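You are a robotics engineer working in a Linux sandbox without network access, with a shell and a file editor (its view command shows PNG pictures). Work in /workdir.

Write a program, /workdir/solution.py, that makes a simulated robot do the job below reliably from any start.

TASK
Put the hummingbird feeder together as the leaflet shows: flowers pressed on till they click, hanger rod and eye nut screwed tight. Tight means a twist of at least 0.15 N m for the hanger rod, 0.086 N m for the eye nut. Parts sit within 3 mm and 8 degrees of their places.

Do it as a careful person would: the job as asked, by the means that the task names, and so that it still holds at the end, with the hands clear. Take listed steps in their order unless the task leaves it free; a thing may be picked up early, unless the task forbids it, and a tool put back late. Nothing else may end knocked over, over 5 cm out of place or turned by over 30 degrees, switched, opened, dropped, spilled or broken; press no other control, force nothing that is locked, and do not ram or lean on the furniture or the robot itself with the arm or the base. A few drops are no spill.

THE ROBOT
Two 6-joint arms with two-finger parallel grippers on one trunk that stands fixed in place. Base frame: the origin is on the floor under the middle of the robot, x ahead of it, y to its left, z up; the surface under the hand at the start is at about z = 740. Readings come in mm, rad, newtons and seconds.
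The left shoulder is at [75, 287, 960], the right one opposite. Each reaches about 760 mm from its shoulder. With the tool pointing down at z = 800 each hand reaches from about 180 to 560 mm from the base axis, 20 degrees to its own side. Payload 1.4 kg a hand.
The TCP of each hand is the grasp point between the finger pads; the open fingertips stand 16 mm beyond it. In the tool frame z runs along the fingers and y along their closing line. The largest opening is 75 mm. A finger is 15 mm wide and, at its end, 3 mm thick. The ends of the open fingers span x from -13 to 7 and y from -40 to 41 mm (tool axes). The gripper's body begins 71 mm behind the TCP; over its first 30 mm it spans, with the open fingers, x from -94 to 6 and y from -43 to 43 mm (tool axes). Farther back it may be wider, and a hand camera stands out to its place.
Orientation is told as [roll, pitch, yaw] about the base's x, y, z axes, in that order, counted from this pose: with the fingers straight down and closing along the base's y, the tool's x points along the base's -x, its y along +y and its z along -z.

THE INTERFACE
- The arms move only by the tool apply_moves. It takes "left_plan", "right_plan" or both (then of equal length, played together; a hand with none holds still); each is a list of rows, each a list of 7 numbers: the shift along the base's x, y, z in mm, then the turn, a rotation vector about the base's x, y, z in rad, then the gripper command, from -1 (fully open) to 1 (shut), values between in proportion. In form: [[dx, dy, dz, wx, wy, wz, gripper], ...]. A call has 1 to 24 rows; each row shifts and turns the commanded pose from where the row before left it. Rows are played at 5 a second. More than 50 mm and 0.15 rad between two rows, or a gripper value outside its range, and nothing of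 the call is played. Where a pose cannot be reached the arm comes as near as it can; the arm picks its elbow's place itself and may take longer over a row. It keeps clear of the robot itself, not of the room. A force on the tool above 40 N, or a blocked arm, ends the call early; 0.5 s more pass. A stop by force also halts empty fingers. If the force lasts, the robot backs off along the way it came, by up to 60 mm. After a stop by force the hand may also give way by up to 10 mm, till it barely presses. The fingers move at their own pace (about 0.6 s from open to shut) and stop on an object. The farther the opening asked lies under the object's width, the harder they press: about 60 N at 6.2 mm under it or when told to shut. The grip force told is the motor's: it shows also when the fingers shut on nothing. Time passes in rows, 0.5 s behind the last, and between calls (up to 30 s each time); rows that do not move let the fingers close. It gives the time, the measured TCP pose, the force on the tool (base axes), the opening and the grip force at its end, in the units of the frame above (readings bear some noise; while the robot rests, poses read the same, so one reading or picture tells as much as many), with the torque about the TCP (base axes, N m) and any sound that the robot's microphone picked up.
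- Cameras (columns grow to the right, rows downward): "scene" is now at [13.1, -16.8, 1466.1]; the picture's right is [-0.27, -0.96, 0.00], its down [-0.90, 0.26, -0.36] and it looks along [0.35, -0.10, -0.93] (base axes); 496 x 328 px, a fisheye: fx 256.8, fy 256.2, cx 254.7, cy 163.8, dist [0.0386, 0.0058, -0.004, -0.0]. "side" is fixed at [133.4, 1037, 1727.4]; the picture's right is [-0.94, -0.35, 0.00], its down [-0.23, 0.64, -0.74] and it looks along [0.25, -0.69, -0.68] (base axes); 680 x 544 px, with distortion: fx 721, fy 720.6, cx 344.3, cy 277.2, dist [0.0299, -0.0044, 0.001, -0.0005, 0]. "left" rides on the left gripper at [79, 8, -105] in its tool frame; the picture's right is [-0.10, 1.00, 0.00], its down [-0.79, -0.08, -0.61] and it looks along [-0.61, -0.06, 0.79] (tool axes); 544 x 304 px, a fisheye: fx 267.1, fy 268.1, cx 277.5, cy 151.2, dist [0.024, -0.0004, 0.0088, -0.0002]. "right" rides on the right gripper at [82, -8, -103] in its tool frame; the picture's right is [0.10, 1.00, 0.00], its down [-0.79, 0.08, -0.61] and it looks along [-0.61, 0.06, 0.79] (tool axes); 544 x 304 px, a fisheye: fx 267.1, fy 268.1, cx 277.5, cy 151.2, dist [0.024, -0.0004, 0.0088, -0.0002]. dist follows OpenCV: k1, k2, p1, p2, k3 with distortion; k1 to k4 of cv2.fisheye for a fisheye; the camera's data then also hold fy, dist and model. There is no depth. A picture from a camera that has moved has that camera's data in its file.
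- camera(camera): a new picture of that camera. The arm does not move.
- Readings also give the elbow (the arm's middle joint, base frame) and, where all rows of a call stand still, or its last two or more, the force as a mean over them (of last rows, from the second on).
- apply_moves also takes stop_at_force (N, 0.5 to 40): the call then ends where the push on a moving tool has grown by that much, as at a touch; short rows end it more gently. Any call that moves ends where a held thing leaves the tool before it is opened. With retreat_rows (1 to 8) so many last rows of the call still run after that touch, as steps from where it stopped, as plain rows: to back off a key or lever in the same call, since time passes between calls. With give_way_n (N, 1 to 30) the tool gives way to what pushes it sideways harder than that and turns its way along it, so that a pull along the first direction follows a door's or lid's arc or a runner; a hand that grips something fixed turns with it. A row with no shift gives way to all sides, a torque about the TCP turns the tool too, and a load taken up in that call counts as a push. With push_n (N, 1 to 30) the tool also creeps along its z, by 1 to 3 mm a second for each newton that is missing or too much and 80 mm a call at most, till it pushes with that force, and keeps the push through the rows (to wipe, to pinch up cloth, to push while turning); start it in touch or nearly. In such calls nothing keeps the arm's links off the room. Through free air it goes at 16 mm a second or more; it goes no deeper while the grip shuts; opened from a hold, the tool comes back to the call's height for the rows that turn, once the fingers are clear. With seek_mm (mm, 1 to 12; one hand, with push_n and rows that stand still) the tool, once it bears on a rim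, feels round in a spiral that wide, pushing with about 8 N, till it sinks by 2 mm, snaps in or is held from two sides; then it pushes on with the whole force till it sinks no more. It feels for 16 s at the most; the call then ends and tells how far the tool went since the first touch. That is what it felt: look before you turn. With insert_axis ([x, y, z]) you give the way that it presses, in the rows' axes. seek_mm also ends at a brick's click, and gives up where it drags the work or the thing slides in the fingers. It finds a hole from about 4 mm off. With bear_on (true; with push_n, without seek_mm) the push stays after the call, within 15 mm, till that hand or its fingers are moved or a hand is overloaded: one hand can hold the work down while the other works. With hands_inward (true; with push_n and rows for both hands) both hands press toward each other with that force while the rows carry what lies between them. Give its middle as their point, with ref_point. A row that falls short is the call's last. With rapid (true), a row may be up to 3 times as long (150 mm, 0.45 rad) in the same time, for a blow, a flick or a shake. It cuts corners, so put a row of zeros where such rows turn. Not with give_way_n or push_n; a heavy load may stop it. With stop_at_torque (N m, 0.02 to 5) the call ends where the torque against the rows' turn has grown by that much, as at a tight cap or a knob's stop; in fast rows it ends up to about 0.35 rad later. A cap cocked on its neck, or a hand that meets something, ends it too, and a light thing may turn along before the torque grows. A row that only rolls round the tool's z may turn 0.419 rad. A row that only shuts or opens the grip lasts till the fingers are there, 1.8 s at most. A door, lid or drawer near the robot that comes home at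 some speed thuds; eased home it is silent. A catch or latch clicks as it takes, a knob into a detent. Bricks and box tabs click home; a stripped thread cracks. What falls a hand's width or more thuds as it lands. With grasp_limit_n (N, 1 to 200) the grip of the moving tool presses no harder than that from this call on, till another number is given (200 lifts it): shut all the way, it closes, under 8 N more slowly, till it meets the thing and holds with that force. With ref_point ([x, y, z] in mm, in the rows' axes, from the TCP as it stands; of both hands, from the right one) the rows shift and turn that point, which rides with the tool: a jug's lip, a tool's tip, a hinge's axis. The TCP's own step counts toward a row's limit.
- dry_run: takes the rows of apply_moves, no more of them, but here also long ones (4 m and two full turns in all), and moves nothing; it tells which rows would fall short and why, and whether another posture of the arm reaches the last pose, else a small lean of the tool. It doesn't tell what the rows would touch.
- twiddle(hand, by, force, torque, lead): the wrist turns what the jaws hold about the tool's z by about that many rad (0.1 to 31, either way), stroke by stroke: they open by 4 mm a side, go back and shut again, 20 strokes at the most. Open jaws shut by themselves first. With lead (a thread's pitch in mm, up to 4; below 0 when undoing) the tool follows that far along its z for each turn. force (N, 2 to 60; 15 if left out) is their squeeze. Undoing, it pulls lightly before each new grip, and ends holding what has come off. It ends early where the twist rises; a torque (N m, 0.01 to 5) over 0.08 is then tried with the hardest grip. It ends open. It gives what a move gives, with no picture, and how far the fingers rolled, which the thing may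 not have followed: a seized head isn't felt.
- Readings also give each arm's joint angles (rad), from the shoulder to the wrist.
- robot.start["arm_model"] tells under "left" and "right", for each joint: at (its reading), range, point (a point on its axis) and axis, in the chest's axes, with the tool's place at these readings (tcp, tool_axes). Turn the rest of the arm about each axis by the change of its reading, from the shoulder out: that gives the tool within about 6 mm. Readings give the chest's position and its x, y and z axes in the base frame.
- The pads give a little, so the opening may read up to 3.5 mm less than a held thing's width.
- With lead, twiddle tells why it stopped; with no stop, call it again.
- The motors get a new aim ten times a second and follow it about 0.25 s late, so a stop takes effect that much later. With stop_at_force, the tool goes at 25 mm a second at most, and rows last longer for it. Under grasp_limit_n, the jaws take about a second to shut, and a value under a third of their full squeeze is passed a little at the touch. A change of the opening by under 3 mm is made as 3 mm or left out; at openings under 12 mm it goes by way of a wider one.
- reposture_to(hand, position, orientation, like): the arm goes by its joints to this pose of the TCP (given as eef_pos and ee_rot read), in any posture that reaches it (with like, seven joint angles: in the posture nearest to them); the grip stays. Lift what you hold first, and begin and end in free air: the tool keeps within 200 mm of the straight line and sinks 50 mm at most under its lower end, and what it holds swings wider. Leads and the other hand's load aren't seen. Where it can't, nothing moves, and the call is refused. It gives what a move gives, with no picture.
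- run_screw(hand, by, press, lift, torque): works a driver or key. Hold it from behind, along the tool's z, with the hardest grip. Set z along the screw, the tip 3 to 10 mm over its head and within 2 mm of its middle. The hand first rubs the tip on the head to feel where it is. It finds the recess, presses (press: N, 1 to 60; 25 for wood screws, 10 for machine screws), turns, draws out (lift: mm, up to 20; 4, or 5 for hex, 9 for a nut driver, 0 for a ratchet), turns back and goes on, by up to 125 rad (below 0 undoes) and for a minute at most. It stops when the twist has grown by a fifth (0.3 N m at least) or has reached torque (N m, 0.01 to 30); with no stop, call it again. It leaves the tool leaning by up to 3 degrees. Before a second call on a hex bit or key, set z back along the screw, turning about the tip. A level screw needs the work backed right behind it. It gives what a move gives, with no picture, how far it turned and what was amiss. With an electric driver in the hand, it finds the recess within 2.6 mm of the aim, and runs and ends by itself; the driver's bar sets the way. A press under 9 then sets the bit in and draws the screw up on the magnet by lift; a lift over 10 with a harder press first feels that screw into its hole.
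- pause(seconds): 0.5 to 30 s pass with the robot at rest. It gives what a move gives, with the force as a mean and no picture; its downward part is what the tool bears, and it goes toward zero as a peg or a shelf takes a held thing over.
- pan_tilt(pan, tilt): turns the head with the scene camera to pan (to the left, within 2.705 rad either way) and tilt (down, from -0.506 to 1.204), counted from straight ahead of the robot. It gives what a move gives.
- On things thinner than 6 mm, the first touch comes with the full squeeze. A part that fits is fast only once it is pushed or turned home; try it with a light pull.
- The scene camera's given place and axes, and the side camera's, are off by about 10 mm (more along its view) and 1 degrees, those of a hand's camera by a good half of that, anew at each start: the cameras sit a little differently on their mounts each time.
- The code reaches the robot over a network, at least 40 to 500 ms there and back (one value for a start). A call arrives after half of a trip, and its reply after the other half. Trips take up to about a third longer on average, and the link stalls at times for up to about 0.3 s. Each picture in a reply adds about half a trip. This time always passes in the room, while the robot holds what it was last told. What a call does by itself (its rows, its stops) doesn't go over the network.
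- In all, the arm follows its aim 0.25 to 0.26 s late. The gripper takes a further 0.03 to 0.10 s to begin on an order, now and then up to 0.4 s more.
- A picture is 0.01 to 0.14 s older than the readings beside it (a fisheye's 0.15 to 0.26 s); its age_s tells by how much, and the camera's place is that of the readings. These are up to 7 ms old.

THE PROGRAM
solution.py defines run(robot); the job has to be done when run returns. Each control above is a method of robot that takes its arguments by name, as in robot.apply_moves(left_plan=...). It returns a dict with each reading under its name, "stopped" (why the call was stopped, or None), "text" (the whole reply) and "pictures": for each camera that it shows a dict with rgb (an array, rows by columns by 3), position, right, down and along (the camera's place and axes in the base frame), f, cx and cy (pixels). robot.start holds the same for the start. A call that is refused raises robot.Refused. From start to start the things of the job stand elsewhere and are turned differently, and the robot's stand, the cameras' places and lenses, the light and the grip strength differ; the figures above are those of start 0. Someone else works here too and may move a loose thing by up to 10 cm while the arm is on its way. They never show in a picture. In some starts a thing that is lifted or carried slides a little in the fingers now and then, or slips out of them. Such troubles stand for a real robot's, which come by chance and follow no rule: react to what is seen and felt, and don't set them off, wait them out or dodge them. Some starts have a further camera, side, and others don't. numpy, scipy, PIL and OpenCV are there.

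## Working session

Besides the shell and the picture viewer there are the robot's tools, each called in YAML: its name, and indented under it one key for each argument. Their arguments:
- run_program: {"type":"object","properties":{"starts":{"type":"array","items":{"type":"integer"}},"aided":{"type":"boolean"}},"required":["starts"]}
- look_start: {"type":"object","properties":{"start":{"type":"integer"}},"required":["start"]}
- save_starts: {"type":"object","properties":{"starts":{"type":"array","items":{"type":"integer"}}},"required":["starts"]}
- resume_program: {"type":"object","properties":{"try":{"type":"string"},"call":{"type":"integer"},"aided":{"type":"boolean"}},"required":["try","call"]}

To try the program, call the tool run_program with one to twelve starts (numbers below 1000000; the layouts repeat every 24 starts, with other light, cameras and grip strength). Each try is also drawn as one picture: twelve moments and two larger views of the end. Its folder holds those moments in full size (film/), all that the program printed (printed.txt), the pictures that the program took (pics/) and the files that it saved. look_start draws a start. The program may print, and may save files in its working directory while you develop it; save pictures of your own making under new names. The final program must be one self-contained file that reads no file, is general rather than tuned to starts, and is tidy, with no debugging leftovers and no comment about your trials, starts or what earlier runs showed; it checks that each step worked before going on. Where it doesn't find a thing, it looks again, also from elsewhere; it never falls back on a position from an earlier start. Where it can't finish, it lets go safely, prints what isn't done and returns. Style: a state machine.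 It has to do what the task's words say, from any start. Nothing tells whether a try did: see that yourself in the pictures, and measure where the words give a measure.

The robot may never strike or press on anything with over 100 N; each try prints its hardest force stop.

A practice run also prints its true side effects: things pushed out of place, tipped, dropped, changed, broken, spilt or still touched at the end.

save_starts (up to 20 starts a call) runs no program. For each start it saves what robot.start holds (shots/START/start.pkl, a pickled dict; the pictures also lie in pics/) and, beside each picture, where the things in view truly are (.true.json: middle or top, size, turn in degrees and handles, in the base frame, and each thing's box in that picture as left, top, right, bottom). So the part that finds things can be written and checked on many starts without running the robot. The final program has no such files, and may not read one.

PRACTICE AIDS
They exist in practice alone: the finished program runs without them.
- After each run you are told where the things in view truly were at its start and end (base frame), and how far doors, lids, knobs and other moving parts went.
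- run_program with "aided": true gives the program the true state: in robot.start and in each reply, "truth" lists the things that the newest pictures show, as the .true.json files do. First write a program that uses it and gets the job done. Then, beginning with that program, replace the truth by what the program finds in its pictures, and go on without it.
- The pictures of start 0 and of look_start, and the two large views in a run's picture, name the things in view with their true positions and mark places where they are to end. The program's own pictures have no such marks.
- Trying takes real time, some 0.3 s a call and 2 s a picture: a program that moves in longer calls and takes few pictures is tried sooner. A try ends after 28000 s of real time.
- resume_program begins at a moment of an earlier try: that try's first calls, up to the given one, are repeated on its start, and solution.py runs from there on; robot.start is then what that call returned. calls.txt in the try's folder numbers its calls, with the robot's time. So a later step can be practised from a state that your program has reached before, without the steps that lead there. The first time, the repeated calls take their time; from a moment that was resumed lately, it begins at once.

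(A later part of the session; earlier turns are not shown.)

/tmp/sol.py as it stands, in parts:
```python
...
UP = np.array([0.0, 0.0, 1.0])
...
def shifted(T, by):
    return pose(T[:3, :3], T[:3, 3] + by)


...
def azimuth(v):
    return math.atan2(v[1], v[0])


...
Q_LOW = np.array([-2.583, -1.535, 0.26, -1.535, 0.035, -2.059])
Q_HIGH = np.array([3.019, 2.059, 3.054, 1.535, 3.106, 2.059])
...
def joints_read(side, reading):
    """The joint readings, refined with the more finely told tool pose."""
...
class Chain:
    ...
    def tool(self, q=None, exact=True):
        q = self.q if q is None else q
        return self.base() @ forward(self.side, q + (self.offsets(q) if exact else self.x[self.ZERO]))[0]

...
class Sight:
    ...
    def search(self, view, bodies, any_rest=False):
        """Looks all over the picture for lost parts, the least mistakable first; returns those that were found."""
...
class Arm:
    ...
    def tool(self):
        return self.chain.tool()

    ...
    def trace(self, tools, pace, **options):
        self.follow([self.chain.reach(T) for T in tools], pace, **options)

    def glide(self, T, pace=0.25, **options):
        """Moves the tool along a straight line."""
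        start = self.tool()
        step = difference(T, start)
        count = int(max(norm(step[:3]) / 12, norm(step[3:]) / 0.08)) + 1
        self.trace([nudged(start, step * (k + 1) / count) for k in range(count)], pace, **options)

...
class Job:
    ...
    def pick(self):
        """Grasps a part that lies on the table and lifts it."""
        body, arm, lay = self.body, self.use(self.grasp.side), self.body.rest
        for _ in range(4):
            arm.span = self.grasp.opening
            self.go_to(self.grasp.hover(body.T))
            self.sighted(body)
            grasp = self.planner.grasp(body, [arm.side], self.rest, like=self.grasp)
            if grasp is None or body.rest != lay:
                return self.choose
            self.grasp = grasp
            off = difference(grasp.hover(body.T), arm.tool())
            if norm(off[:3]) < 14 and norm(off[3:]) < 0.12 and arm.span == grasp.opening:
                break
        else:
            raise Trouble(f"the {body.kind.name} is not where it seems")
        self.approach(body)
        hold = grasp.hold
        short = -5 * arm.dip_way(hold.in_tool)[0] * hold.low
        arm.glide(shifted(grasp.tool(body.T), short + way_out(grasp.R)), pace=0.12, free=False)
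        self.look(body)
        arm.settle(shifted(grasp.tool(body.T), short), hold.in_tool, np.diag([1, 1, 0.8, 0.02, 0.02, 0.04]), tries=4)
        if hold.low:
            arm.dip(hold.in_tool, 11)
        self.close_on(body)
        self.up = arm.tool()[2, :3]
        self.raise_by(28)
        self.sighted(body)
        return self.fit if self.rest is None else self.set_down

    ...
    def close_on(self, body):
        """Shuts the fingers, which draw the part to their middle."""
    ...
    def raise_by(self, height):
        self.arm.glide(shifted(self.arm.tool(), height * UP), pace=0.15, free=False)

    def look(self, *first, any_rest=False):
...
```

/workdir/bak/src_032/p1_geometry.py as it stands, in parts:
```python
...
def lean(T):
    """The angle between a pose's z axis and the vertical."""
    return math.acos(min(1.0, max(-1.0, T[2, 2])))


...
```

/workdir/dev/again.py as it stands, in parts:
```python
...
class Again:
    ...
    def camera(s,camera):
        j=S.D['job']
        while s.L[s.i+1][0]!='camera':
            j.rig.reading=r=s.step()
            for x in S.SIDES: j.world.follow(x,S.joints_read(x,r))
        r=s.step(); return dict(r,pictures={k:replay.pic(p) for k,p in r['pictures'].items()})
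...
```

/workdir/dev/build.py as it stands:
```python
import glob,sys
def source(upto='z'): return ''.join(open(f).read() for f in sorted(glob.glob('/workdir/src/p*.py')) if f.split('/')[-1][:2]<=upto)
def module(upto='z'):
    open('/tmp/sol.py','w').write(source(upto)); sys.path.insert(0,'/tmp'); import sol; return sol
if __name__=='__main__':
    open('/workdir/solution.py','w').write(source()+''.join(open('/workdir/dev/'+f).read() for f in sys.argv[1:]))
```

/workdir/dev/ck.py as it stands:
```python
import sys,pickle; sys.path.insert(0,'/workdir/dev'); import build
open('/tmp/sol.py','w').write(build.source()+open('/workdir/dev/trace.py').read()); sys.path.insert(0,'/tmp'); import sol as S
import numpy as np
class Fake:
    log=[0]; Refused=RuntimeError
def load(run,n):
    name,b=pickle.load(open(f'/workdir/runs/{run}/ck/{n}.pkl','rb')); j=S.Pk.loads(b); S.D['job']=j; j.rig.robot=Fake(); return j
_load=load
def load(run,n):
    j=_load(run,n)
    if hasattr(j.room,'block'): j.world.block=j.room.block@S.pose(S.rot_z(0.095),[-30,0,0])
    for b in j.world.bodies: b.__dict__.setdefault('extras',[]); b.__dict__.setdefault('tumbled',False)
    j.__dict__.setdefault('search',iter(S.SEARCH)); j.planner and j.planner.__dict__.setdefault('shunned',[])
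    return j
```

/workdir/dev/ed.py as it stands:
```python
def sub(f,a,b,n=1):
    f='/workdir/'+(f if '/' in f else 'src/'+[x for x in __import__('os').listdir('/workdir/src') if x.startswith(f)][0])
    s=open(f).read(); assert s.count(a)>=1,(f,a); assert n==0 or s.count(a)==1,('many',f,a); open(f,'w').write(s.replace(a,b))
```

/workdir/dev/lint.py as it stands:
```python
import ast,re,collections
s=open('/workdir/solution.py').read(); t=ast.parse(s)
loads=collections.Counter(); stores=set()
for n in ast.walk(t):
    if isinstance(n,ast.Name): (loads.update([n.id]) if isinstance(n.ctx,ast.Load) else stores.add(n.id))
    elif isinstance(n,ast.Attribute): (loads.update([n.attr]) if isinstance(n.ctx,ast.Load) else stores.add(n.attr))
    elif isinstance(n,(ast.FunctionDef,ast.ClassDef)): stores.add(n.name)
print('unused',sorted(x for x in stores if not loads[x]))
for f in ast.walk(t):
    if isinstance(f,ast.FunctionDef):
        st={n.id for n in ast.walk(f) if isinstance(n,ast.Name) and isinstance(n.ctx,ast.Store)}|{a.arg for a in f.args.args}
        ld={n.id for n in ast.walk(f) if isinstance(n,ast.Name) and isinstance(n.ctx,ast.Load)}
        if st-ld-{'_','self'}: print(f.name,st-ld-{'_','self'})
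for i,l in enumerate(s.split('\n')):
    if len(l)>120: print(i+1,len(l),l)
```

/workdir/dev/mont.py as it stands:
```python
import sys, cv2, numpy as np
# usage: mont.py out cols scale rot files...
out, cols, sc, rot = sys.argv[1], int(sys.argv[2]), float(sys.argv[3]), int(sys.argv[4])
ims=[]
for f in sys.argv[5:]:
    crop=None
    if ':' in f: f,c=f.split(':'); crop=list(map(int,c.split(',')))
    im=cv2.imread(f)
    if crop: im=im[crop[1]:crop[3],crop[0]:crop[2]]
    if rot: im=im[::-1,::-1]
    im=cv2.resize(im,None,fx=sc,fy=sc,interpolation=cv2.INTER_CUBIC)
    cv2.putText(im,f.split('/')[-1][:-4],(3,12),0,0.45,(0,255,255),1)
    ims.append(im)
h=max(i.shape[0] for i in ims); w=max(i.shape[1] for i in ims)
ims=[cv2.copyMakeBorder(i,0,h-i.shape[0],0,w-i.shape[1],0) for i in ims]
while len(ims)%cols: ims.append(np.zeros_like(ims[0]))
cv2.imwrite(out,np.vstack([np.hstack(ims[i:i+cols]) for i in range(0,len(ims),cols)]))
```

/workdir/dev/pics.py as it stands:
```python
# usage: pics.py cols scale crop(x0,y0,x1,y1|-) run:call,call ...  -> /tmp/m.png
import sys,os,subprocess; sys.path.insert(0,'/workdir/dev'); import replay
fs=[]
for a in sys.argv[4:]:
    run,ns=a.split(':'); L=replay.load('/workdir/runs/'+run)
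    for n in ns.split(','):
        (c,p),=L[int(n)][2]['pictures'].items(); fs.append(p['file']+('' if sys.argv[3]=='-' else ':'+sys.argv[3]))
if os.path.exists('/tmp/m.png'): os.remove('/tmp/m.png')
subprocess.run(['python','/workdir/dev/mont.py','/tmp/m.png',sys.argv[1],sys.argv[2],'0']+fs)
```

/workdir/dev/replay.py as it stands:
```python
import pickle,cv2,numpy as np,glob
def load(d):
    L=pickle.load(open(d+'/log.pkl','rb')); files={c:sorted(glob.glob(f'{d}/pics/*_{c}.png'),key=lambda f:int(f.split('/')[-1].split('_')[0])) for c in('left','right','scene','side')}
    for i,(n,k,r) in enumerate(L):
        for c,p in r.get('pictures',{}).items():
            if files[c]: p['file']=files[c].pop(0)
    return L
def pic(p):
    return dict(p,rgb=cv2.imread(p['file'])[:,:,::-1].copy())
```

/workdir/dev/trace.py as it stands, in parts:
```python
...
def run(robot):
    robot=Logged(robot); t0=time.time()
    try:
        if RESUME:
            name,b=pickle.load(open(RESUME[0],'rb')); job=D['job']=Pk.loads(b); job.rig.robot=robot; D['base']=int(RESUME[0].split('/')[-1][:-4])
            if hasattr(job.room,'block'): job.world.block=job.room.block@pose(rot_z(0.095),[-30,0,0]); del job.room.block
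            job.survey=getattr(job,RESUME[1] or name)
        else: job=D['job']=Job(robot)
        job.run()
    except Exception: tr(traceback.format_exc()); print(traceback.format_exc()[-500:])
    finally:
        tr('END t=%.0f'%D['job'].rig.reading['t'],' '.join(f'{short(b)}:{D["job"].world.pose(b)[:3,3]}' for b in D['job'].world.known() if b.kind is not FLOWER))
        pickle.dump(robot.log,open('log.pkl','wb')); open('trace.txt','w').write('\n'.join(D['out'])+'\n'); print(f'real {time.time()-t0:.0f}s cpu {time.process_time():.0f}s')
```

```bash
cd /workdir && cat > dev/lifts.py <<'EOF'
import glob,re,sys,numpy as np
Z=[]
for f in sorted(glob.glob(f'/workdir/runs/{sys.argv[1]}_*/trace.txt')):
    st=None; first=True
    for l in open(f):
        m=re.match(r' *(\d+) ([A-Z_]+) ?(\w*)',l)
        if m: st=m.group(2); part=m.group(3); shut=False; lean=re.search(r'lean (\S+)',l); z=None
        elif st=='PICK':
            if 'fingers 0.0' in l: shut=True
            if 'glide' in l and shut: z=[float(x) for x in re.search(r'\[(.*?)\]',l).group(1).split()]
            if 'look' in l and z:
                Z.append((z[2],round(np.hypot(*z[:2]),1),f.split('/')[-2],l.split()[0],part+'*'*(part=='rod' and first),lean.group(1))); first&=part!='rod'
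Z.sort(); print(len(Z),np.percentile([z[0] for z in Z],[5,50,90,97])); print(*Z[-8:],sep='\n'); print([(z[0],z[1]) for z in Z if z[4]=='rod*'])
EOF
python dev/lifts.py '03[3-7]'; python dev/pics.py 3 1 - 036_start10:40,51,54; python - <<'EOF'
import sys; sys.path.insert(0,'/workdir/dev')
from ck import *
import replay
L=replay.load('/workdir/runs/036_start10')
for i in (48,49,50,52,53):
    r=L[i][2]; print(i,S.joints_read('left',r).round(3).tolist(),np.array(r['left_eef_pos']),np.array(L[i][1]['left_plan']).sum(0)[:3],r['left_force'])
print(S.Q_LOW.round(2).tolist(),S.Q_HIGH.round(2).tolist()); print((load('036_start10',51).arms['left'].trail*1e3).round())
EOF
```

```text
788 [-0.6    4.2   10.16  14.439]
(22.1, np.float64(7.2), '033_start246', '338', 'rod*', '0.85')
(23.3, np.float64(6.5), '034_start283', '325', 'rod*', '1.07')
(23.9, np.float64(4.5), '036_start19', '53', 'rod*', '1.05')
(24.2, np.float64(7.3), '035_start7', '566', 'rod*', '0.80')
(25.1, np.float64(6.2), '037_start19', '49', 'rod*', '1.05')
(25.2, np.float64(4.9), '036_start10', '51', 'rod*', '1.00')
(25.6, np.float64(9.6), '033_start263', '320', 'rod*', '0.83')
(26.4, np.float64(6.2), '037_start10', '49', 'rod*', '1.00')
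[(1.2, np.float64(1.5)), (1.5, np.float64(2.5)), (3.1, np.float64(0.3)), (3.3, np.float64(2.3)), (5.5, np.float64(2.1)), (6.8, np.float64(1.8)), (7.0, np.float64(4.4)), (7.2, np.float64(2.1)), (7.4, np.float64(4.5)), (7.6, np.float64(2.2)), (8.3, np.float64(1.6)), (8.9, np.float64(3.7)), (9.0, np.float64(1.9)), (9.4, np.float64(5.3)), (10.3, np.float64(3.3)), (10.6, np.float64(4.3)), (10.8, np.float64(2.6)), (10.9, np.float64(3.6)), (11.2, np.float64(4.6)), (11.5, np.float64(4.3)), (11.9, np.float64(3.0)), (11.9, np.float64(5.5)), (13.2, np.float64(4.8)), (13.2, np.float64(5.5)), (13.9, np.float64(3.9)), (14.1, np.float64(6.9)), (14.6, np.float64(5.5)), (15.7, np.float64(6.1)), (15.7, np.float64(6.8)), (16.9, np.float64(5.1)), (17.2, np.float64(6.1)), (17.6, np.float64(5.8)), (20.7, np.float64(3.5)), (22.1, np.float64(7.2)), (23.3, np.float64(6.5)), (23.9, np.float64(4.5)), (24.2, np.float64(7.3)), (25.1, np.float64(6.2)), (25.2, np.float64(4.9)), (25.6, np.float64(9.6)), (26.4, np.float64(6.2))]
48 [-0.146, 1.339, 0.705, 0.019, 1.571, -0.047] [765.6 405.9 810. ] [-3.5 -0.5 -4.5] [-1.5, 0.0, 0.1]
49 [-0.146, 1.339, 0.705, 0.019, 1.571, -0.047] [765.6 405.9 810.1] [0. 0. 0.] [-3.3, -0.3, 0.5]
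50 [-0.148, 1.331, 0.681, 0.089, 1.569, -0.047] [760.8 406.  813. ] [ 4.9  0.4 47.9] [0.1, 0.1, -4.0]
52 [-0.209, 0.838, 1.618, -0.327, 1.614, -0.033] [643.2 432.7 820.2] [-117.7   33.6   -0.7] [5.9, 0.5, -3.5]
53 [-0.276, 0.396, 2.612, -0.922, 1.662, -0.021] [441.2 424.5 812.6] [-207.3  -11.3  -35. ] [0.4, -0.4, 0.9]
[-2.58, -1.54, 0.26, -1.54, 0.04, -2.06] [3.02, 2.06, 3.05, 1.54, 3.11, 2.06]
[[ -5. -12. -15. -13. -12.  -9.]
 [  6.  29.  10.  10.   9.  10.]]
```

View /tmp/m.png

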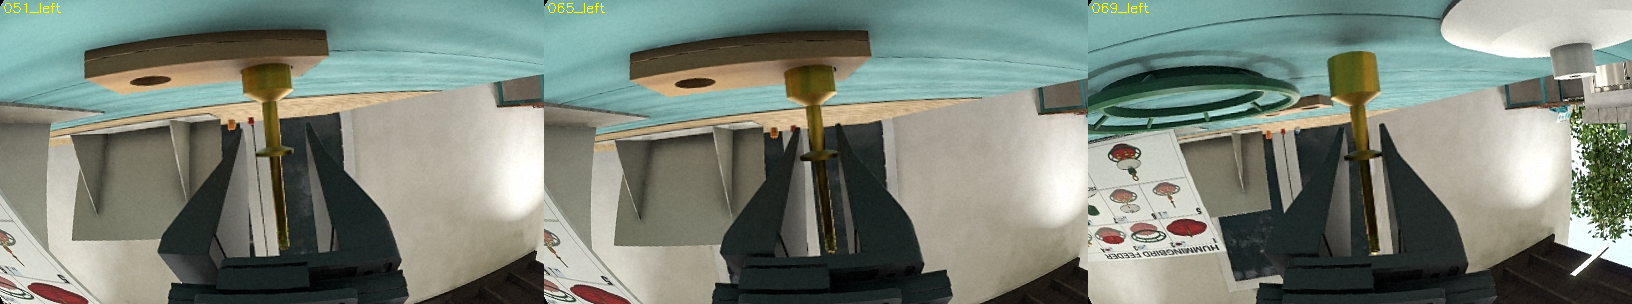

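```bash
cd /workdir && python - <<'EOF'
import sys; sys.path.insert(0,'dev')
from ed import sub
sub('p9','''        self.arm.glide(shifted(self.arm.tool(), height * UP), pace=0.15, free=False)
''','''        """Lifts the hand straight up, pulling harder where friction and load hold it back."""
        goal = shifted(self.arm.tool(), height * UP)
        for pull in (0, 1.5, 3, 5):
            self.arm.glide(goal, pace=0.15, force=pull * UP)
            if self.arm.tool()[2, 3] > goal[2, 3] - 9:
                break
''')
sub('p9','''        self.close_on(body)
        self.up = arm.tool()[2, :3]
        self.raise_by(28)
''','''        lift = 52 if body.socketed else 28
        self.close_on(body)
        self.up = arm.tool()[2, :3]
        self.raise_by(lift)
''')
sub('dev/trace.py','''        job.run()
''','''        job.run()
        if job.world.block is not None: robot.pan_tilt(pan=azimuth(job.world.block[:3,3]),tilt=0.85); robot.camera(camera='scene')
''')
EOF
python dev/build.py && python dev/lint.py; python dev/build.py trace.py; cp -r src bak/src_038
```

```text
unused ['_', '__init__']
```

run_program:
  starts: [298,307,311,294,295,267,297,299,304,309]

```text
start 298: the program ran to its end; ended at 1474 s after 780 calls; force stops 0; side effects: none; picture: runs/038_start298/film.png
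truly, at the start (base frame, mm): nectar dish middle [420.0, 99.0, 776.0], turned -9.0 degrees; perch ring middle [534.0, 304.0, 750.0], turned -94.0 degrees; feeder cover middle [411.0, -78.0, 752.0], turned 95.0 degrees; rain guard middle [387.0, 523.0, 757.0], turned 171.0 degrees; ant moat middle [641.0, 72.0, 752.0], turned -92.0 degrees; feeding flower middle [503.0, -217.0, 749.0], turned -39.0 degrees; feeding flower middle [569.0, -84.0, 749.0], turned -160.0 degrees; feeding flower middle [479.0, -400.0, 749.0], turned -120.0 degrees; feeding flower middle [354.0, -206.0, 749.0], turned -8.0 degrees; feeding flower middle [518.0, -273.0, 749.0], turned -40.0 degrees; hanger rod middle [764.0, 403.0, 797.0], turned -97.0 degrees; eye nut middle [583.0, 467.0, 748.0], turned 122.0 degrees
truly, at the end (base frame, mm): nectar dish middle [292.0, 84.0, 776.0], turned -115.0 degrees; perch ring middle [291.0, 85.0, 774.0], turned 133.0 degrees; feeder cover middle [292.0, 84.0, 788.0], turned 14.0 degrees; rain guard middle [292.0, 84.0, 853.0], turned 39.0 degrees; ant moat middle [292.0, 84.0, 881.0], turned -167.0 degrees; feeding flower middle [308.0, 125.0, 794.0], turned -76.0 degrees; feeding flower middle [336.0, 81.0, 794.0], turned 84.0 degrees; feeding flower middle [255.0, 61.0, 794.0], turned -161.0 degrees; feeding flower middle [303.0, 42.0, 794.0], turned -2.0 degrees; feeding flower middle [258.0, 112.0, 794.0], turned -80.0 degrees; hanger rod middle [292.0, 84.0, 852.0], turned -139.0 degrees; eye nut middle [292.0, 84.0, 918.0], turned 177.0 degrees
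The feeder is put together.
real 2117s cpu 42s

start 307: the program ran to its end; ended at 1466 s after 714 calls; force stops 0; side effects: none; picture: runs/038_start307/film.png
truly, at the start (base frame, mm): nectar dish middle [418.0, -260.0, 776.0], turned -134.0 degrees; perch ring middle [543.0, -103.0, 750.0], turned -133.0 degrees; feeder cover middle [288.0, -362.0, 752.0], turned 51.0 degrees; rain guard middle [617.0, 110.0, 757.0], turned -50.0 degrees; ant moat middle [144.0, -607.0, 752.0], turned -116.0 degrees; feeding flower middle [224.0, -464.0, 749.0], turned -130.0 degrees; feeding flower middle [433.0, -420.0, 749.0], turned 116.0 degrees; feeding flower middle [244.0, -518.0, 749.0], turned 129.0 degrees; feeding flower middle [59.0, -636.0, 749.0], turned -28.0 degrees; feeding flower middle [427.0, -672.0, 749.0], turned -170.0 degrees; hanger rod middle [772.0, -152.0, 797.0], turned -118.0 degrees; eye nut middle [567.0, -324.0, 748.0], turned -126.0 degrees
truly, at the end (base frame, mm): nectar dish middle [347.0, 11.0, 776.0], turned -170.0 degrees; perch ring middle [346.0, 11.0, 774.0], turned 143.0 degrees; feeder cover middle [346.0, 11.0, 788.0], turned 36.0 degrees; rain guard middle [347.0, 11.0, 853.0], turned 153.0 degrees; ant moat middle [347.0, 11.0, 881.0], turned -86.0 degrees; feeding flower middle [346.0, 55.0, 794.0], turned -46.0 degrees; feeding flower middle [388.0, 25.0, 794.0], turned 62.0 degrees; feeding flower middle [304.0, 25.0, 794.0], turned 79.0 degrees; feeding flower middle [372.0, -25.0, 794.0], turned 93.0 degrees; feeding flower middle [320.0, -25.0, 794.0], turned 108.0 degrees; hanger rod middle [347.0, 11.0, 852.0], turned -55.0 degrees; eye nut middle [347.0, 11.0, 918.0], turned -66.0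 degrees
The feeder is put together.
real 2167s cpu 40s

start 311: the program ran to its end; ended at 1599 s after 738 calls; force stops 0; side effects: none; picture: runs/038_start311/film.png
truly, at the start (base frame, mm): nectar dish middle [349.0, 83.0, 776.0], turned -18.0 degrees; perch ring middle [469.0, 319.0, 750.0], turned -68.0 degrees; feeder cover middle [295.0, -291.0, 752.0], turned -176.0 degrees; rain guard middle [462.0, 553.0, 757.0], turned 162.0 degrees; ant moat middle [517.0, 35.0, 752.0], turned -89.0 degrees; feeding flower middle [407.0, -101.0, 749.0], turned 84.0 degrees; feeding flower middle [571.0, -75.0, 749.0], turned 111.0 degrees; feeding flower middle [534.0, 137.0, 749.0], turned 175.0 degrees; feeding flower middle [467.0, -209.0, 749.0], turned -17.0 degrees; feeding flower middle [647.0, -118.0, 749.0], turned -40.0 degrees; hanger rod middle [714.0, 427.0, 797.0], turned -63.0 degrees; eye nut middle [675.0, 540.0, 748.0], turned -61.0 degrees
truly, at the end (base frame, mm): nectar dish middle [307.0, 23.0, 776.0], turned -114.0 degrees; perch ring middle [309.0, 24.0, 774.0], turned 156.0 degrees; feeder cover middle [307.0, 23.0, 788.0], turned 148.0 degrees; rain guard middle [307.0, 23.0, 853.0], turned 126.0 degrees; ant moat middle [307.0, 23.0, 881.0], turned -39.0 degrees; feeding flower middle [350.0, 12.0, 794.0], turned -52.0 degrees; feeding flower middle [266.0, 7.0, 794.0], turned 22.0 degrees; feeding flower middle [331.0, 60.0, 794.0], turned 162.0 degrees; feeding flower middle [279.0, 57.0, 794.0], turned -3.0 degrees; feeding flower middle [310.0, -21.0, 794.0], turned -49.0 degrees; hanger rod middle [307.0, 23.0, 852.0], turned -105.0 degrees; eye nut middle [307.0, 23.0, 918.0], turned 13.0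 degrees
The feeder is put together.
real 2253s cpu 46s

start 294: the program ran to its end; ended at 1580 s after 765 calls; force stops 0; side effects: none; picture: runs/038_start294/film.png
truly, at the start (base frame, mm): nectar dish middle [596.0, 98.0, 776.0], turned -8.0 degrees; perch ring middle [572.0, 325.0, 750.0], turned -89.0 degrees; feeder cover middle [317.0, 62.0, 752.0], turned 129.0 degrees; rain guard middle [493.0, 532.0, 757.0], turned 169.0 degrees; ant moat middle [447.0, -185.0, 752.0], turned 158.0 degrees; feeding flower middle [563.0, -330.0, 749.0], turned -157.0 degrees; feeding flower middle [533.0, -101.0, 749.0], turned 151.0 degrees; feeding flower middle [468.0, -252.0, 749.0], turned -61.0 degrees; feeding flower middle [669.0, -134.0, 749.0], turned -77.0 degrees; feeding flower middle [366.0, -223.0, 749.0], turned -122.0 degrees; hanger rod middle [729.0, 409.0, 797.0], turned -96.0 degrees; eye nut middle [265.0, 221.0, 748.0], turned -16.0 degrees
truly, at the end (base frame, mm): nectar dish middle [301.0, 7.0, 776.0], turned -177.0 degrees; perch ring middle [302.0, 7.0, 774.0], turned 27.0 degrees; feeder cover middle [301.0, 8.0, 788.0], turned -10.0 degrees; rain guard middle [301.0, 8.0, 853.0], turned -67.0 degrees; ant moat middle [301.0, 8.0, 881.0], turned 114.0 degrees; feeding flower middle [282.0, 47.0, 794.0], turned -28.0 degrees; feeding flower middle [293.0, -36.0, 794.0], turned 10.0 degrees; feeding flower middle [340.0, -13.0, 794.0], turned 171.0 degrees; feeding flower middle [333.0, 38.0, 794.0], turned -147.0 degrees; feeding flower middle [257.0, 2.0, 794.0], turned 147.0 degrees; hanger rod middle [301.0, 7.0, 852.0], turned 170.0 degrees; eye nut middle [301.0, 7.0, 918.0], turned 10.0 degrees
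The feeder is put together.
real 2250s cpu 42s

start 295: the program ran to its end; ended at 1080 s after 526 calls; force stops 0; side effects: none; picture: runs/038_start295/film.png
truly, at the start (base frame, mm): nectar dish middle [420.0, 46.0, 776.0], turned 111.0 degrees; perch ring middle [493.0, 277.0, 750.0], turned -80.0 degrees; feeder cover middle [512.0, -139.0, 752.0], turned -172.0 degrees; rain guard middle [554.0, 508.0, 757.0], turned 102.0 degrees; ant moat middle [344.0, -436.0, 752.0], turned -93.0 degrees; feeding flower middle [529.0, -270.0, 749.0], turned 133.0 degrees; feeding flower middle [271.0, -184.0, 749.0], turned -98.0 degrees; feeding flower middle [563.0, 18.0, 749.0], turned -139.0 degrees; feeding flower middle [347.0, -271.0, 749.0], turned -122.0 degrees; feeding flower middle [505.0, -331.0, 749.0], turned 145.0 degrees; hanger rod middle [702.0, 374.0, 797.0], turned -108.0 degrees; eye nut middle [584.0, 102.0, 748.0], turned -61.0 degrees
truly, at the end (base frame, mm): nectar dish middle [297.0, 6.0, 776.0], turned 97.0 degrees; perch ring middle [296.0, 5.0, 774.0], turned -119.0 degrees; feeder cover middle [297.0, 6.0, 788.0], turned -178.0 degrees; rain guard middle [554.0, 508.0, 757.0], turned 102.0 degrees; ant moat middle [344.0, -436.0, 752.0], turned -93.0 degrees; feeding flower middle [272.0, -31.0, 794.0], turned 151.0 degrees; feeding flower middle [338.0, 21.0, 794.0], turned -24.0 degrees; feeding flower middle [296.0, 50.0, 794.0], turned -106.0 degrees; feeding flower middle [255.0, 18.0, 794.0], turned -56.0 degrees; feeding flower middle [324.0, -29.0, 794.0], turned -171.0 degrees; hanger rod middle [219.0, -39.0, 791.0], turned 139.0 degrees; eye nut middle [584.0, 102.0, 748.0], turned -61.0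 degrees
Trouble: the fingers have not closed on the hanger rod.
Trouble: the hanger rod is nowhere to be seen.
Not done: hanger rod, rain guard, ant moat, eye nut.
real 1056s cpu 59s

start 267: the program ran to its end; ended at 1919 s after 824 calls; force stops 0; side effects: none; picture: runs/038_start267/film.png
truly, at the start (base frame, mm): nectar dish middle [435.0, -14.0, 776.0], turned 147.0 degrees; perch ring middle [457.0, 215.0, 750.0], turned -90.0 degrees; feeder cover middle [483.0, -263.0, 752.0], turned -159.0 degrees; rain guard middle [411.0, 457.0, 757.0], turned 66.0 degrees; ant moat middle [660.0, -163.0, 752.0], turned -50.0 degrees; feeding flower middle [366.0, -414.0, 749.0], turned 44.0 degrees; feeding flower middle [659.0, -296.0, 749.0], turned 67.0 degrees; feeding flower middle [678.0, -49.0, 749.0], turned 177.0 degrees; feeding flower middle [568.0, -398.0, 749.0], turned -103.0 degrees; feeding flower middle [304.0, -238.0, 749.0], turned 169.0 degrees; hanger rod middle [652.0, 367.0, 797.0], turned -60.0 degrees; eye nut middle [646.0, 53.0, 748.0], turned -70.0 degrees
truly, at the end (base frame, mm): nectar dish middle [302.0, 17.0, 776.0], turned 30.0 degrees; perch ring middle [304.0, 17.0, 774.0], turned 118.0 degrees; feeder cover middle [302.0, 18.0, 788.0], turned 116.0 degrees; rain guard middle [302.0, 18.0, 853.0], turned -91.0 degrees; ant moat middle [302.0, 17.0, 881.0], turned -95.0 degrees; feeding flower middle [342.0, 37.0, 794.0], turned 3.0 degrees; feeding flower middle [296.0, 61.0, 794.0], turned -14.0 degrees; feeding flower middle [333.0, -14.0, 794.0], turned 23.0 degrees; feeding flower middle [259.0, 25.0, 794.0], turned -94.0 degrees; feeding flower middle [282.0, -21.0, 794.0], turned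 116.0 degrees; hanger rod middle [302.0, 17.0, 852.0], turned -155.0 degrees; eye nut middle [302.0, 17.0, 918.0], turned -63.0 degrees
Trouble: stopped in row 5 (right hand): the held thing left the tool; the commanded pose is now the measured one.
The feeder is put together.
real 2558s cpu 46s

start 297: the program ran to its end; ended at 1992 s after 977 calls; force stops 0; side effects: none; picture: runs/038_start297/film.png
truly, at the start (base frame, mm): nectar dish middle [539.0, 44.0, 776.0], turned -92.0 degrees; perch ring middle [518.0, 237.0, 750.0], turned -89.0 degrees; feeder cover middle [495.0, -142.0, 752.0], turned -99.0 degrees; rain guard middle [431.0, 480.0, 757.0], turned -36.0 degrees; ant moat middle [338.0, -287.0, 752.0], turned -31.0 degrees; feeding flower middle [292.0, -187.0, 749.0], turned 75.0 degrees; feeding flower middle [336.0, 6.0, 749.0], turned -144.0 degrees; feeding flower middle [660.0, -72.0, 749.0], turned -110.0 degrees; feeding flower middle [655.0, -258.0, 749.0], turned -50.0 degrees; feeding flower middle [477.0, -315.0, 749.0], turned 160.0 degrees; hanger rod middle [698.0, 384.0, 797.0], turned -79.0 degrees; eye nut middle [750.0, 310.0, 748.0], turned 155.0 degrees
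truly, at the end (base frame, mm): nectar dish middle [298.0, 7.0, 776.0], turned 158.0 degrees; perch ring middle [297.0, 8.0, 774.0], turned 159.0 degrees; feeder cover middle [298.0, 7.0, 788.0], turned -148.0 degrees; rain guard middle [298.0, 6.0, 853.0], turned 168.0 degrees; ant moat middle [298.0, 6.0, 881.0], turned -13.0 degrees; feeding flower middle [338.0, -10.0, 794.0], turned -60.0 degrees; feeding flower middle [326.0, 41.0, 794.0], turned 129.0 degrees; feeding flower middle [255.0, -3.0, 794.0], turned 158.0 degrees; feeding flower middle [294.0, -37.0, 794.0], turned -65.0 degrees; feeding flower middle [275.0, 45.0, 794.0], turned 151.0 degrees; hanger rod middle [298.0, 7.0, 852.0], turned -113.0 degrees; eye nut middle [298.0, 7.0, 918.0], turned -67.0 degrees
Trouble: the feeder is not to be seen where it should be.
Trouble: the eye nut is not to be seen where it should be.
Trouble: the fingers have not closed on the eye nut.
The feeder is put together.
real 2581s cpu 57s

start 299: the program ran to its end; ended at 1637 s after 827 calls; force stops 0; side effects: none; picture: runs/038_start299/film.png
truly, at the start (base frame, mm): nectar dish middle [404.0, -135.0, 776.0], turned 170.0 degrees; perch ring middle [560.0, 105.0, 750.0], turned -90.0 degrees; feeder cover middle [611.0, -90.0, 752.0], turned -72.0 degrees; rain guard middle [382.0, 325.0, 757.0], turned 122.0 degrees; ant moat middle [423.0, -544.0, 752.0], turned 86.0 degrees; feeding flower middle [553.0, -395.0, 749.0], turned -141.0 degrees; feeding flower middle [433.0, -294.0, 749.0], turned -26.0 degrees; feeding flower middle [705.0, -264.0, 749.0], turned -45.0 degrees; feeding flower middle [498.0, -433.0, 749.0], turned -35.0 degrees; feeding flower middle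 [598.0, -294.0, 749.0], turned 102.0 degrees; hanger rod middle [691.0, 296.0, 797.0], turned -88.0 degrees; eye nut middle [759.0, 246.0, 748.0], turned -161.0 degrees
truly, at the end (base frame, mm): nectar dish middle [312.0, -5.0, 776.0], turned 92.0 degrees; perch ring middle [312.0, -4.0, 774.0], turned 67.0 degrees; feeder cover middle [311.0, -5.0, 788.0], turned -143.0 degrees; rain guard middle [311.0, -5.0, 853.0], turned -56.0 degrees; ant moat middle [311.0, -5.0, 881.0], turned -163.0 degrees; feeding flower middle [337.0, 31.0, 794.0], turned 98.0 degrees; feeding flower middle [312.0, -49.0, 794.0], turned -28.0 degrees; feeding flower middle [270.0, -19.0, 794.0], turned -113.0 degrees; feeding flower middle [285.0, 31.0, 794.0], turned -172.0 degrees; feeding flower middle [353.0, -18.0, 794.0], turned 10.0 degrees; hanger rod middle [312.0, -5.0, 852.0], turned -146.0 degrees; eye nut middle [312.0, -5.0, 918.0], turned -164.0 degrees
The feeder is put together.
real 2280s cpu 45s

start 304: the program ran to its end; ended at 1761 s after 835 calls; force stops 0; side effects: none; picture: runs/038_start304/film.png
truly, at the start (base frame, mm): nectar dish middle [589.0, 186.0, 776.0], turned -1.0 degrees; perch ring middle [367.0, 303.0, 750.0], turned 72.0 degrees; feeder cover middle [324.0, -290.0, 752.0], turned -93.0 degrees; rain guard middle [465.0, 568.0, 757.0], turned 91.0 degrees; ant moat middle [415.0, -129.0, 752.0], turned 63.0 degrees; feeding flower middle [568.0, -180.0, 749.0], turned -4.0 degrees; feeding flower middle [442.0, 23.0, 749.0], turned -43.0 degrees; feeding flower middle [589.0, -43.0, 749.0], turned -40.0 degrees; feeding flower middle [436.0, -283.0, 749.0], turned -141.0 degrees; feeding flower middle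 [500.0, -246.0, 749.0], turned 77.0 degrees; hanger rod middle [645.0, 362.0, 797.0], turned -59.0 degrees; eye nut middle [721.0, 505.0, 748.0], turned -160.0 degrees; drilled block middle [660.0, 336.0, 746.0], turned -59.0 degrees
truly, at the end (base frame, mm): nectar dish middle [303.0, 95.0, 776.0], turned -176.0 degrees; perch ring middle [302.0, 96.0, 774.0], turned -107.0 degrees; feeder cover middle [303.0, 96.0, 788.0], turned 175.0 degrees; rain guard middle [304.0, 96.0, 853.0], turned 24.0 degrees; ant moat middle [304.0, 96.0, 881.0], turned -55.0 degrees; feeding flower middle [307.0, 140.0, 794.0], turned 151.0 degrees; feeding flower middle [326.0, 58.0, 794.0], turned -156.0 degrees; feeding flower middle [346.0, 106.0, 794.0], turned -151.0 degrees; feeding flower middle [274.0, 63.0, 794.0], turned 178.0 degrees; feeding flower middle [263.0, 113.0, 794.0], turned -37.0 degrees; hanger rod middle [303.0, 95.0, 852.0], turned -151.0 degrees; eye nut middle [303.0, 95.0, 918.0], turned -176.0 degrees
The feeder is put together.
real 2469s cpu 45s

start 309: the program ran to its end; ended at 1682 s after 828 calls; force stops 0; side effects: none; picture: runs/038_start309/film.png
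truly, at the start (base frame, mm): nectar dish middle [470.0, 110.0, 776.0], turned -94.0 degrees; perch ring middle [388.0, 344.0, 750.0], turned -93.0 degrees; feeder cover middle [246.0, 12.0, 752.0], turned -3.0 degrees; rain guard middle [470.0, 558.0, 757.0], turned 116.0 degrees; ant moat middle [402.0, -395.0, 752.0], turned 26.0 degrees; feeding flower middle [762.0, -144.0, 749.0], turned -28.0 degrees; feeding flower middle [352.0, -6.0, 749.0], turned 51.0 degrees; feeding flower middle [603.0, -199.0, 749.0], turned -27.0 degrees; feeding flower middle [528.0, -249.0, 749.0], turned -161.0 degrees; feeding flower middle [498.0, -144.0, 749.0], turned -64.0 degrees; hanger rod middle [638.0, 499.0, 797.0], turned -54.0 degrees; eye nut middle [647.0, 324.0, 748.0], turned -134.0 degrees
truly, at the end (base frame, mm): nectar dish middle [301.0, -10.0, 776.0], turned 174.0 degrees; perch ring middle [301.0, -10.0, 774.0], turned 157.0 degrees; feeder cover middle [300.0, -10.0, 788.0], turned -77.0 degrees; rain guard middle [300.0, -10.0, 853.0], turned -180.0 degrees; ant moat middle [301.0, -10.0, 881.0], turned 81.0 degrees; feeding flower middle [258.0, -20.0, 794.0], turned -113.0 degrees; feeding flower middle [297.0, -54.0, 794.0], turned -4.0 degrees; feeding flower middle [278.0, 28.0, 794.0], turned -13.0 degrees; feeding flower middle [329.0, 23.0, 794.0], turned -173.0 degrees; feeding flower middle [341.0, -27.0, 794.0], turned -38.0 degrees; hanger rod middle [301.0, -10.0, 852.0], turned -126.0 degrees; eye nut middle [301.0, -10.0, 918.0], turned 165.0 degrees
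Trouble: stopped in row 5 (left hand): the held thing left the tool; the commanded pose is now the measured one.
The feeder is put together.
real 2300s cpu 47s
```

```bash
cd /workdir; awk '/PICK rod/{f=1} f' runs/038_start295/trace.txt | head -62 | cut -c1-135 | grep -v settled; echo ...; grep -E "TROUBLE" -B5 runs/038_start297/trace.txt | cut -c1-135 | grep -v -E "settled|glide"
```

```text
 303 PICK rod t=567 left rest 0 hold [ 0.   0.  50.7] lean 0.80 cant 0.00 cost 1.9 
 305   look left 0.0s rod:0.88/192/2.4 +1   
 308   look left 0.0s rod:0.85/232/1.8 +1   
 310   look left 0.0s rod:0.74/248/1.6 +1   
 311   glide [-1.8 -0.9 -2.1]  [-9.4, -0.2, 0.8]
 312   look left 0.0s rod:0.68/238/2.4 +1   
 317   fingers 0.0 18.6 35.9 
 318   glide [ 6.6  1.1 21.2]  [-0.6, -0.2, -3.3]
 319   glide [-2.5  0.1  2.6]  [3.2, -0.2, -3.0]
 320   look left 0.0s rod:0.82/254/1.3 +1  inhand [36.1 -0.3 35.1] [-763.2    4.7 -646.1] 
 320 SET_DOWN rod t=596 
 320   berth [490 360] [ 7.5  1.4 -6.5]
 323   look left 0.0s rod:0.86/245/0.3 +3  inhand [36.  -0.3 35.2] [-767.3    5.3 -641.2] 
 326   glide [ 0.6 -0.3 -1. ]  [-0.9, -0.5, 3.6]
 327   fingers 33.7 33.6 0.1 
 329   look left 0.0s rod:0.86/211/1.5 +3   
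 329 PICK rod t=615 left rest None hold [ 0.   0.  50.7] lean 0.00 cant 0.00 cost 0.0 
 333   look left 0.1s rod:0.78/134/1.7 +3   
 336   look left 0.0s rod:0.79/165/0.7 +3   
 338   look left 0.0s rod:0.81/213/0.9 +3   
 339   glide [ 1.3 -0.3  2. ]  [0.4, -0.4, 1.5]
 340   look left 0.1s rod:0.81/239/0.6 +3   
 342   fingers 0.0 18.6 36.5 
 343   glide [2.7 0.2 6.8]  [0.4, 0.2, -3.0]
 344   look left 0.0s rod:0.81/170/0.1 +3  inhand [-1.3 -0.1 49.8] [    7.6     2.5 -1000. ] 
 344 FIT rod t=640 
 347   look left 0.1s rod:0.75/147/0.5 cove:0.93/67/1.6 +3  inhand [-1.6 -0.1 50.2] [  11.6    2.7 -999.9] rel 2.36 5.57 h 84.90 tilt -
 350   look left 0.1s rod:0.67/175/2.0 cove:0.95/69/0.6 +3  inhand [-4.  -0.3 55.2] [  18.3    4.5 -999.8] rel 0.82 3.28 h 71.98 tilt -
 356   dip rel -0.82 1.20 h 69.82 tilt 10 -5 [-0.9, 1.2, -0.1]
 357   glide [ 0.6 -1.5 -1.3] rel -1.61 3.05 h 66.79 tilt 4 -6 [1.9, -2.1, 1.0]
 363   fingers 33.7 33.6 0.4 rel -7.42 -0.59 h 66.66 tilt 25 7
 363   twists 0.03(8) -0.01(7) 0.07(8) 0.07(9) turned 3.6 rel -0.07 0.06 h 66.83 tilt -1 1
 363 REGRIP rod t=683 
 367   look left 0.1s rod:0.04/200/2.4X cove:0.62/65/2.1 +2   rel -0.08 0.13 h 66.82 tilt -1 1
 371   fingers 0.0 0.0 39.6 rel -0.08 0.13 h 66.82 tilt -1 1
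 371 TROUBLE Trouble('the fingers have not closed on the hanger rod')
 371 RECOVER rod t=700 
 373   fingers 33.7 33.9 0.1 
 374   glide [ 0.5 -0.3 -1.3]  [-1.0, -0.9, -1.8]
 375   look left 0.0s  +1 lost rod  
 375 FIND rod t=706 
 378   look scene 1.1s  +4   
 378 INSPECT rod t=714 
 381   look left 0.1s rod:0.31/64/2.2X +0 lost rod  
 381 FIND rod t=723 
 385   look scene 0.9s  +4   
 385 INSPECT rod t=733 
 387   look left 0.1s rod:0.38/79/1.2X +1 lost rod  
 387 FIND rod t=739 
 390   look scene 0.9s  +3   
 390 INSPECT rod t=747 
 393   look left 0.1s rod:0.45/67/1.9X +2 lost rod  
 393 FIND rod t=754 
 396   look scene 1.0s  +4   
 396 INSPECT rod t=763 
 398   look left 0.1s rod:0.31/77/1.6X +1 lost rod  
 398 FIND rod t=769 
...
 209   fingers 0.0 25.8 32.2 
 211   look right 0.0s flow3:0.76/57/0.5 +1  inhand [-0.   0.2 24.6] [  18.3  -10.5 -999.8] 
 211 FIT flow3 t=378 
 214   look right 0.1s cove:0.40/53/2.8X flow3:0.79/56/0.3 +2  inhand [-0.1  0.1 24.6] [  18.8   -7.1 -999.8] rel 0.21 -0.82 h 27.87 ti
 214 TROUBLE Trouble('the feeder is not to be seen where it should be')
--
 620 INSPECT nut t=1231 
 623   look left 0.1s nut:0.47/164/1.9 +1   
 623 TOW nut t=1236 left rest 1 hold [ 0.   1.9 32.6] lean 0.60 cant 0.32 cost 0.0 [array([ 0.,  0., -0.]), array([-79.9,   3.3,   0. ]
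 625   look left 0.1s nut:0.47/191/2.8X +0 lost nut  
 625 TROUBLE Trouble('the eye nut is not to be seen where it should be')
--
 747   twists 0.02(5) 0.01(3) 0.01(8) 0.04(6) turned 3.1 rel 0.36 -0.40 h 98.82 tilt -2 -4
 747 REGRIP nut t=1474 
 751   look left 0.1s guar:0.95/56/1.2 nut:0.05/124/2.0X moat:0.59/97/0.7 +2   rel 0.56 -0.41 h 98.84 tilt -2 -4
 755   fingers 0.0 0.0 37.5 rel 0.56 -0.41 h 98.84 tilt -2 -4
 755 TROUBLE Trouble('the fingers have not closed on the eye nut')
```

```bash
cd /workdir && python dev/pics.py 3 1 - 038_start295:347,350,367 038_start297:214,734,751; sed -n '/^ 344 FIT/,/^ 357/p' runs/038_start295/trace.txt | cut -c1-170; awk '/FIT nut/{f=1} f' runs/038_start297/trace.txt | head -9 | cut -c1-190; python - <<'EOF'
import sys; sys.path.insert(0,'/workdir/dev')
from ck import *
import replay
L=replay.load('/workdir/runs/038_start295')
for i in range(345,359):
    r=L[i][2]
    if L[i][0]=='apply_moves': print(i,np.array(r['left_eef_pos']),len(L[i][1]['left_plan']),np.array(L[i][1]['left_plan']).sum(0)[:3],r['left_force'],r['left_gripper_width'])
EOF
```

```text
 344 FIT rod t=640 
 347   look left 0.1s rod:0.75/147/0.5 cove:0.93/67/1.6 +3  inhand [-1.6 -0.1 50.2] [  11.6    2.7 -999.9] rel 2.36 5.57 h 84.90 tilt -4 -12
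 350   look left 0.1s rod:0.67/175/2.0 cove:0.95/69/0.6 +3  inhand [-4.  -0.3 55.2] [  18.3    4.5 -999.8] rel 0.82 3.28 h 71.98 tilt -0 -12
 355   settled [ 0.2 -0.4  0.7  8.8  3.  -3.5] rel 0.98 -0.76 h 76.13 tilt -3 9
 356   dip rel -0.82 1.20 h 69.82 tilt 10 -5 [-0.9, 1.2, -0.1]
 357   glide [ 0.6 -1.5 -1.3] rel -1.61 3.05 h 66.79 tilt 4 -6 [1.9, -2.1, 1.0]
 719 FIT nut t=1414 
 722   look left 0.1s guar:0.99/57/1.4 rod:0.37/15/0.7X nut:0.57/50/2.0 moat:0.64/102/0.8 +3  inhand [-5.6 -0.5 36.3] [ 179.    21.5 -983.6] rel 4.47 4.08 h 116.07 tilt -110 -115
 725   look left 0.1s guar:0.99/66/0.6 nut:0.21/46/2.5X moat:0.36/98/0.5X +1  inhand [-5.6 -0.5 36.3] [ 179.1   21.6 -983.6] rel -0.33 0.83 h 110.25 tilt -1 -5
 726   settled [  0.1   0.3   0.  -10.2  -9.1 -38.2] rel 0.32 -0.66 h 108.76 tilt 9 -10
 727   dip rel -0.03 -0.29 h 104.82 tilt 16 -17 [-2.8, 3.6, 3.6]
 728   look left 0.1s guar:0.99/66/0.4 nut:0.27/50/2.0X moat:0.36/98/0.7X +1  inhand [-5.6 -0.5 36.3] [ 179.1   21.6 -983.6] rel 0.00 -0.27 h 104.93 tilt 16 -17
 729   glide [ 0.4  0.4 -1.9] rel -0.35 -0.46 h 112.40 tilt -2 1 [1.2, -1.2, -2.1]
 730   look left 0.1s guar:0.99/66/0.5 nut:0.26/46/1.8 moat:0.36/98/0.3X +2  inhand [-13.1  -1.5  58. ] [ 149.9   50.8 -987.4] rel 2.30 2.07 h 89.53 tilt -5 42
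 739   settled [   0.4    0.1    1.4   20.2   15.8 -191.2] rel 0.24 0.11 h 107.37 tilt -18 19
345 [435.1 176.6 881.1] 17 [ -45.4 -197.1   58.8] [4.0, -0.9, -1.6] 18.6
346 [301.3  16.3 874.2] 17 [-139.7 -158.5  -23.7] [-0.2, 0.7, 1.0] 18.6
348 [300.6  12.  874.1] 5 [ 2.  -8.3  7.6] [-2.3, 2.8, -1.8] 18.6
349 [298.9  12.  866.5] 6 [ -5.1   3.7 -13.7] [0.2, -0.2, 0.0] 18.6
351 [299.6   8.4 869.9] 8 [ 3.5 -6.  18.9] [3.2, -2.0, -1.1] 18.6
352 [300.3   9.4 872.8] 3 [4.3 4.7 2.7] [1.5, -1.5, -1.1] 18.6
353 [300.4  10.8 868.8] 3 [ -1.3   3.2 -15.4] [-1.4, 1.2, -1.1] 18.6
354 [299.5  11.  869.4] 3 [ 1.1 -3.2 15.3] [0.5, -1.0, -3.1] 18.6
355 [300.2  10.4 870.6] 3 [ 0.6 -0.5  0.6] [0.8, -0.5, -3.0] 18.6
356 [298.7  11.4 864.3] 9 [ -4.5   3.9 -23.6] [-0.9, 1.2, -0.1] 18.6
357 [297.3  13.  861.3] 6 [0.1 0.5 4.2] [1.9, -2.1, 1.0] 18.6
358 [300.8  14.9 863.1] 12 [  1.9   5.8 -22.2] [-3.4, 4.3, 8.0] 18.6Traceback (most recent call last):
  File "/workdir/dev/pics.py", line 7, in <module>
    (c,p),=L[int(n)][2]['pictures'].items(); fs.append(p['file']+('' if sys.argv[3]=='-' else ':'+sys.argv[3]))
    ^^^^^^
ValueError: not enough values to unpack (expected 1, got 0)
```

View /tmp/m.png

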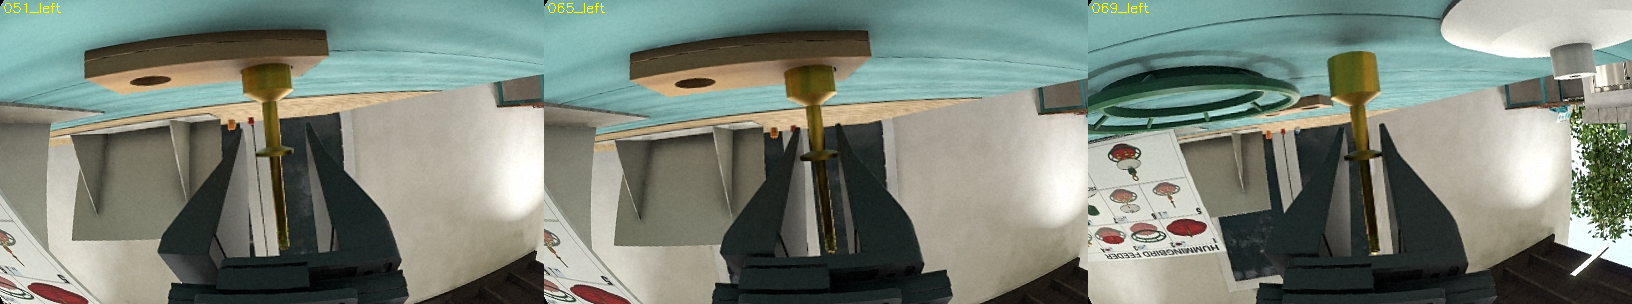

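```bash
cd /workdir && python dev/pics.py 4 1.7 160,0,400,230 038_start295:344,347,350,367 038_start297:719,722,730,214
```

```text
(no output)
```

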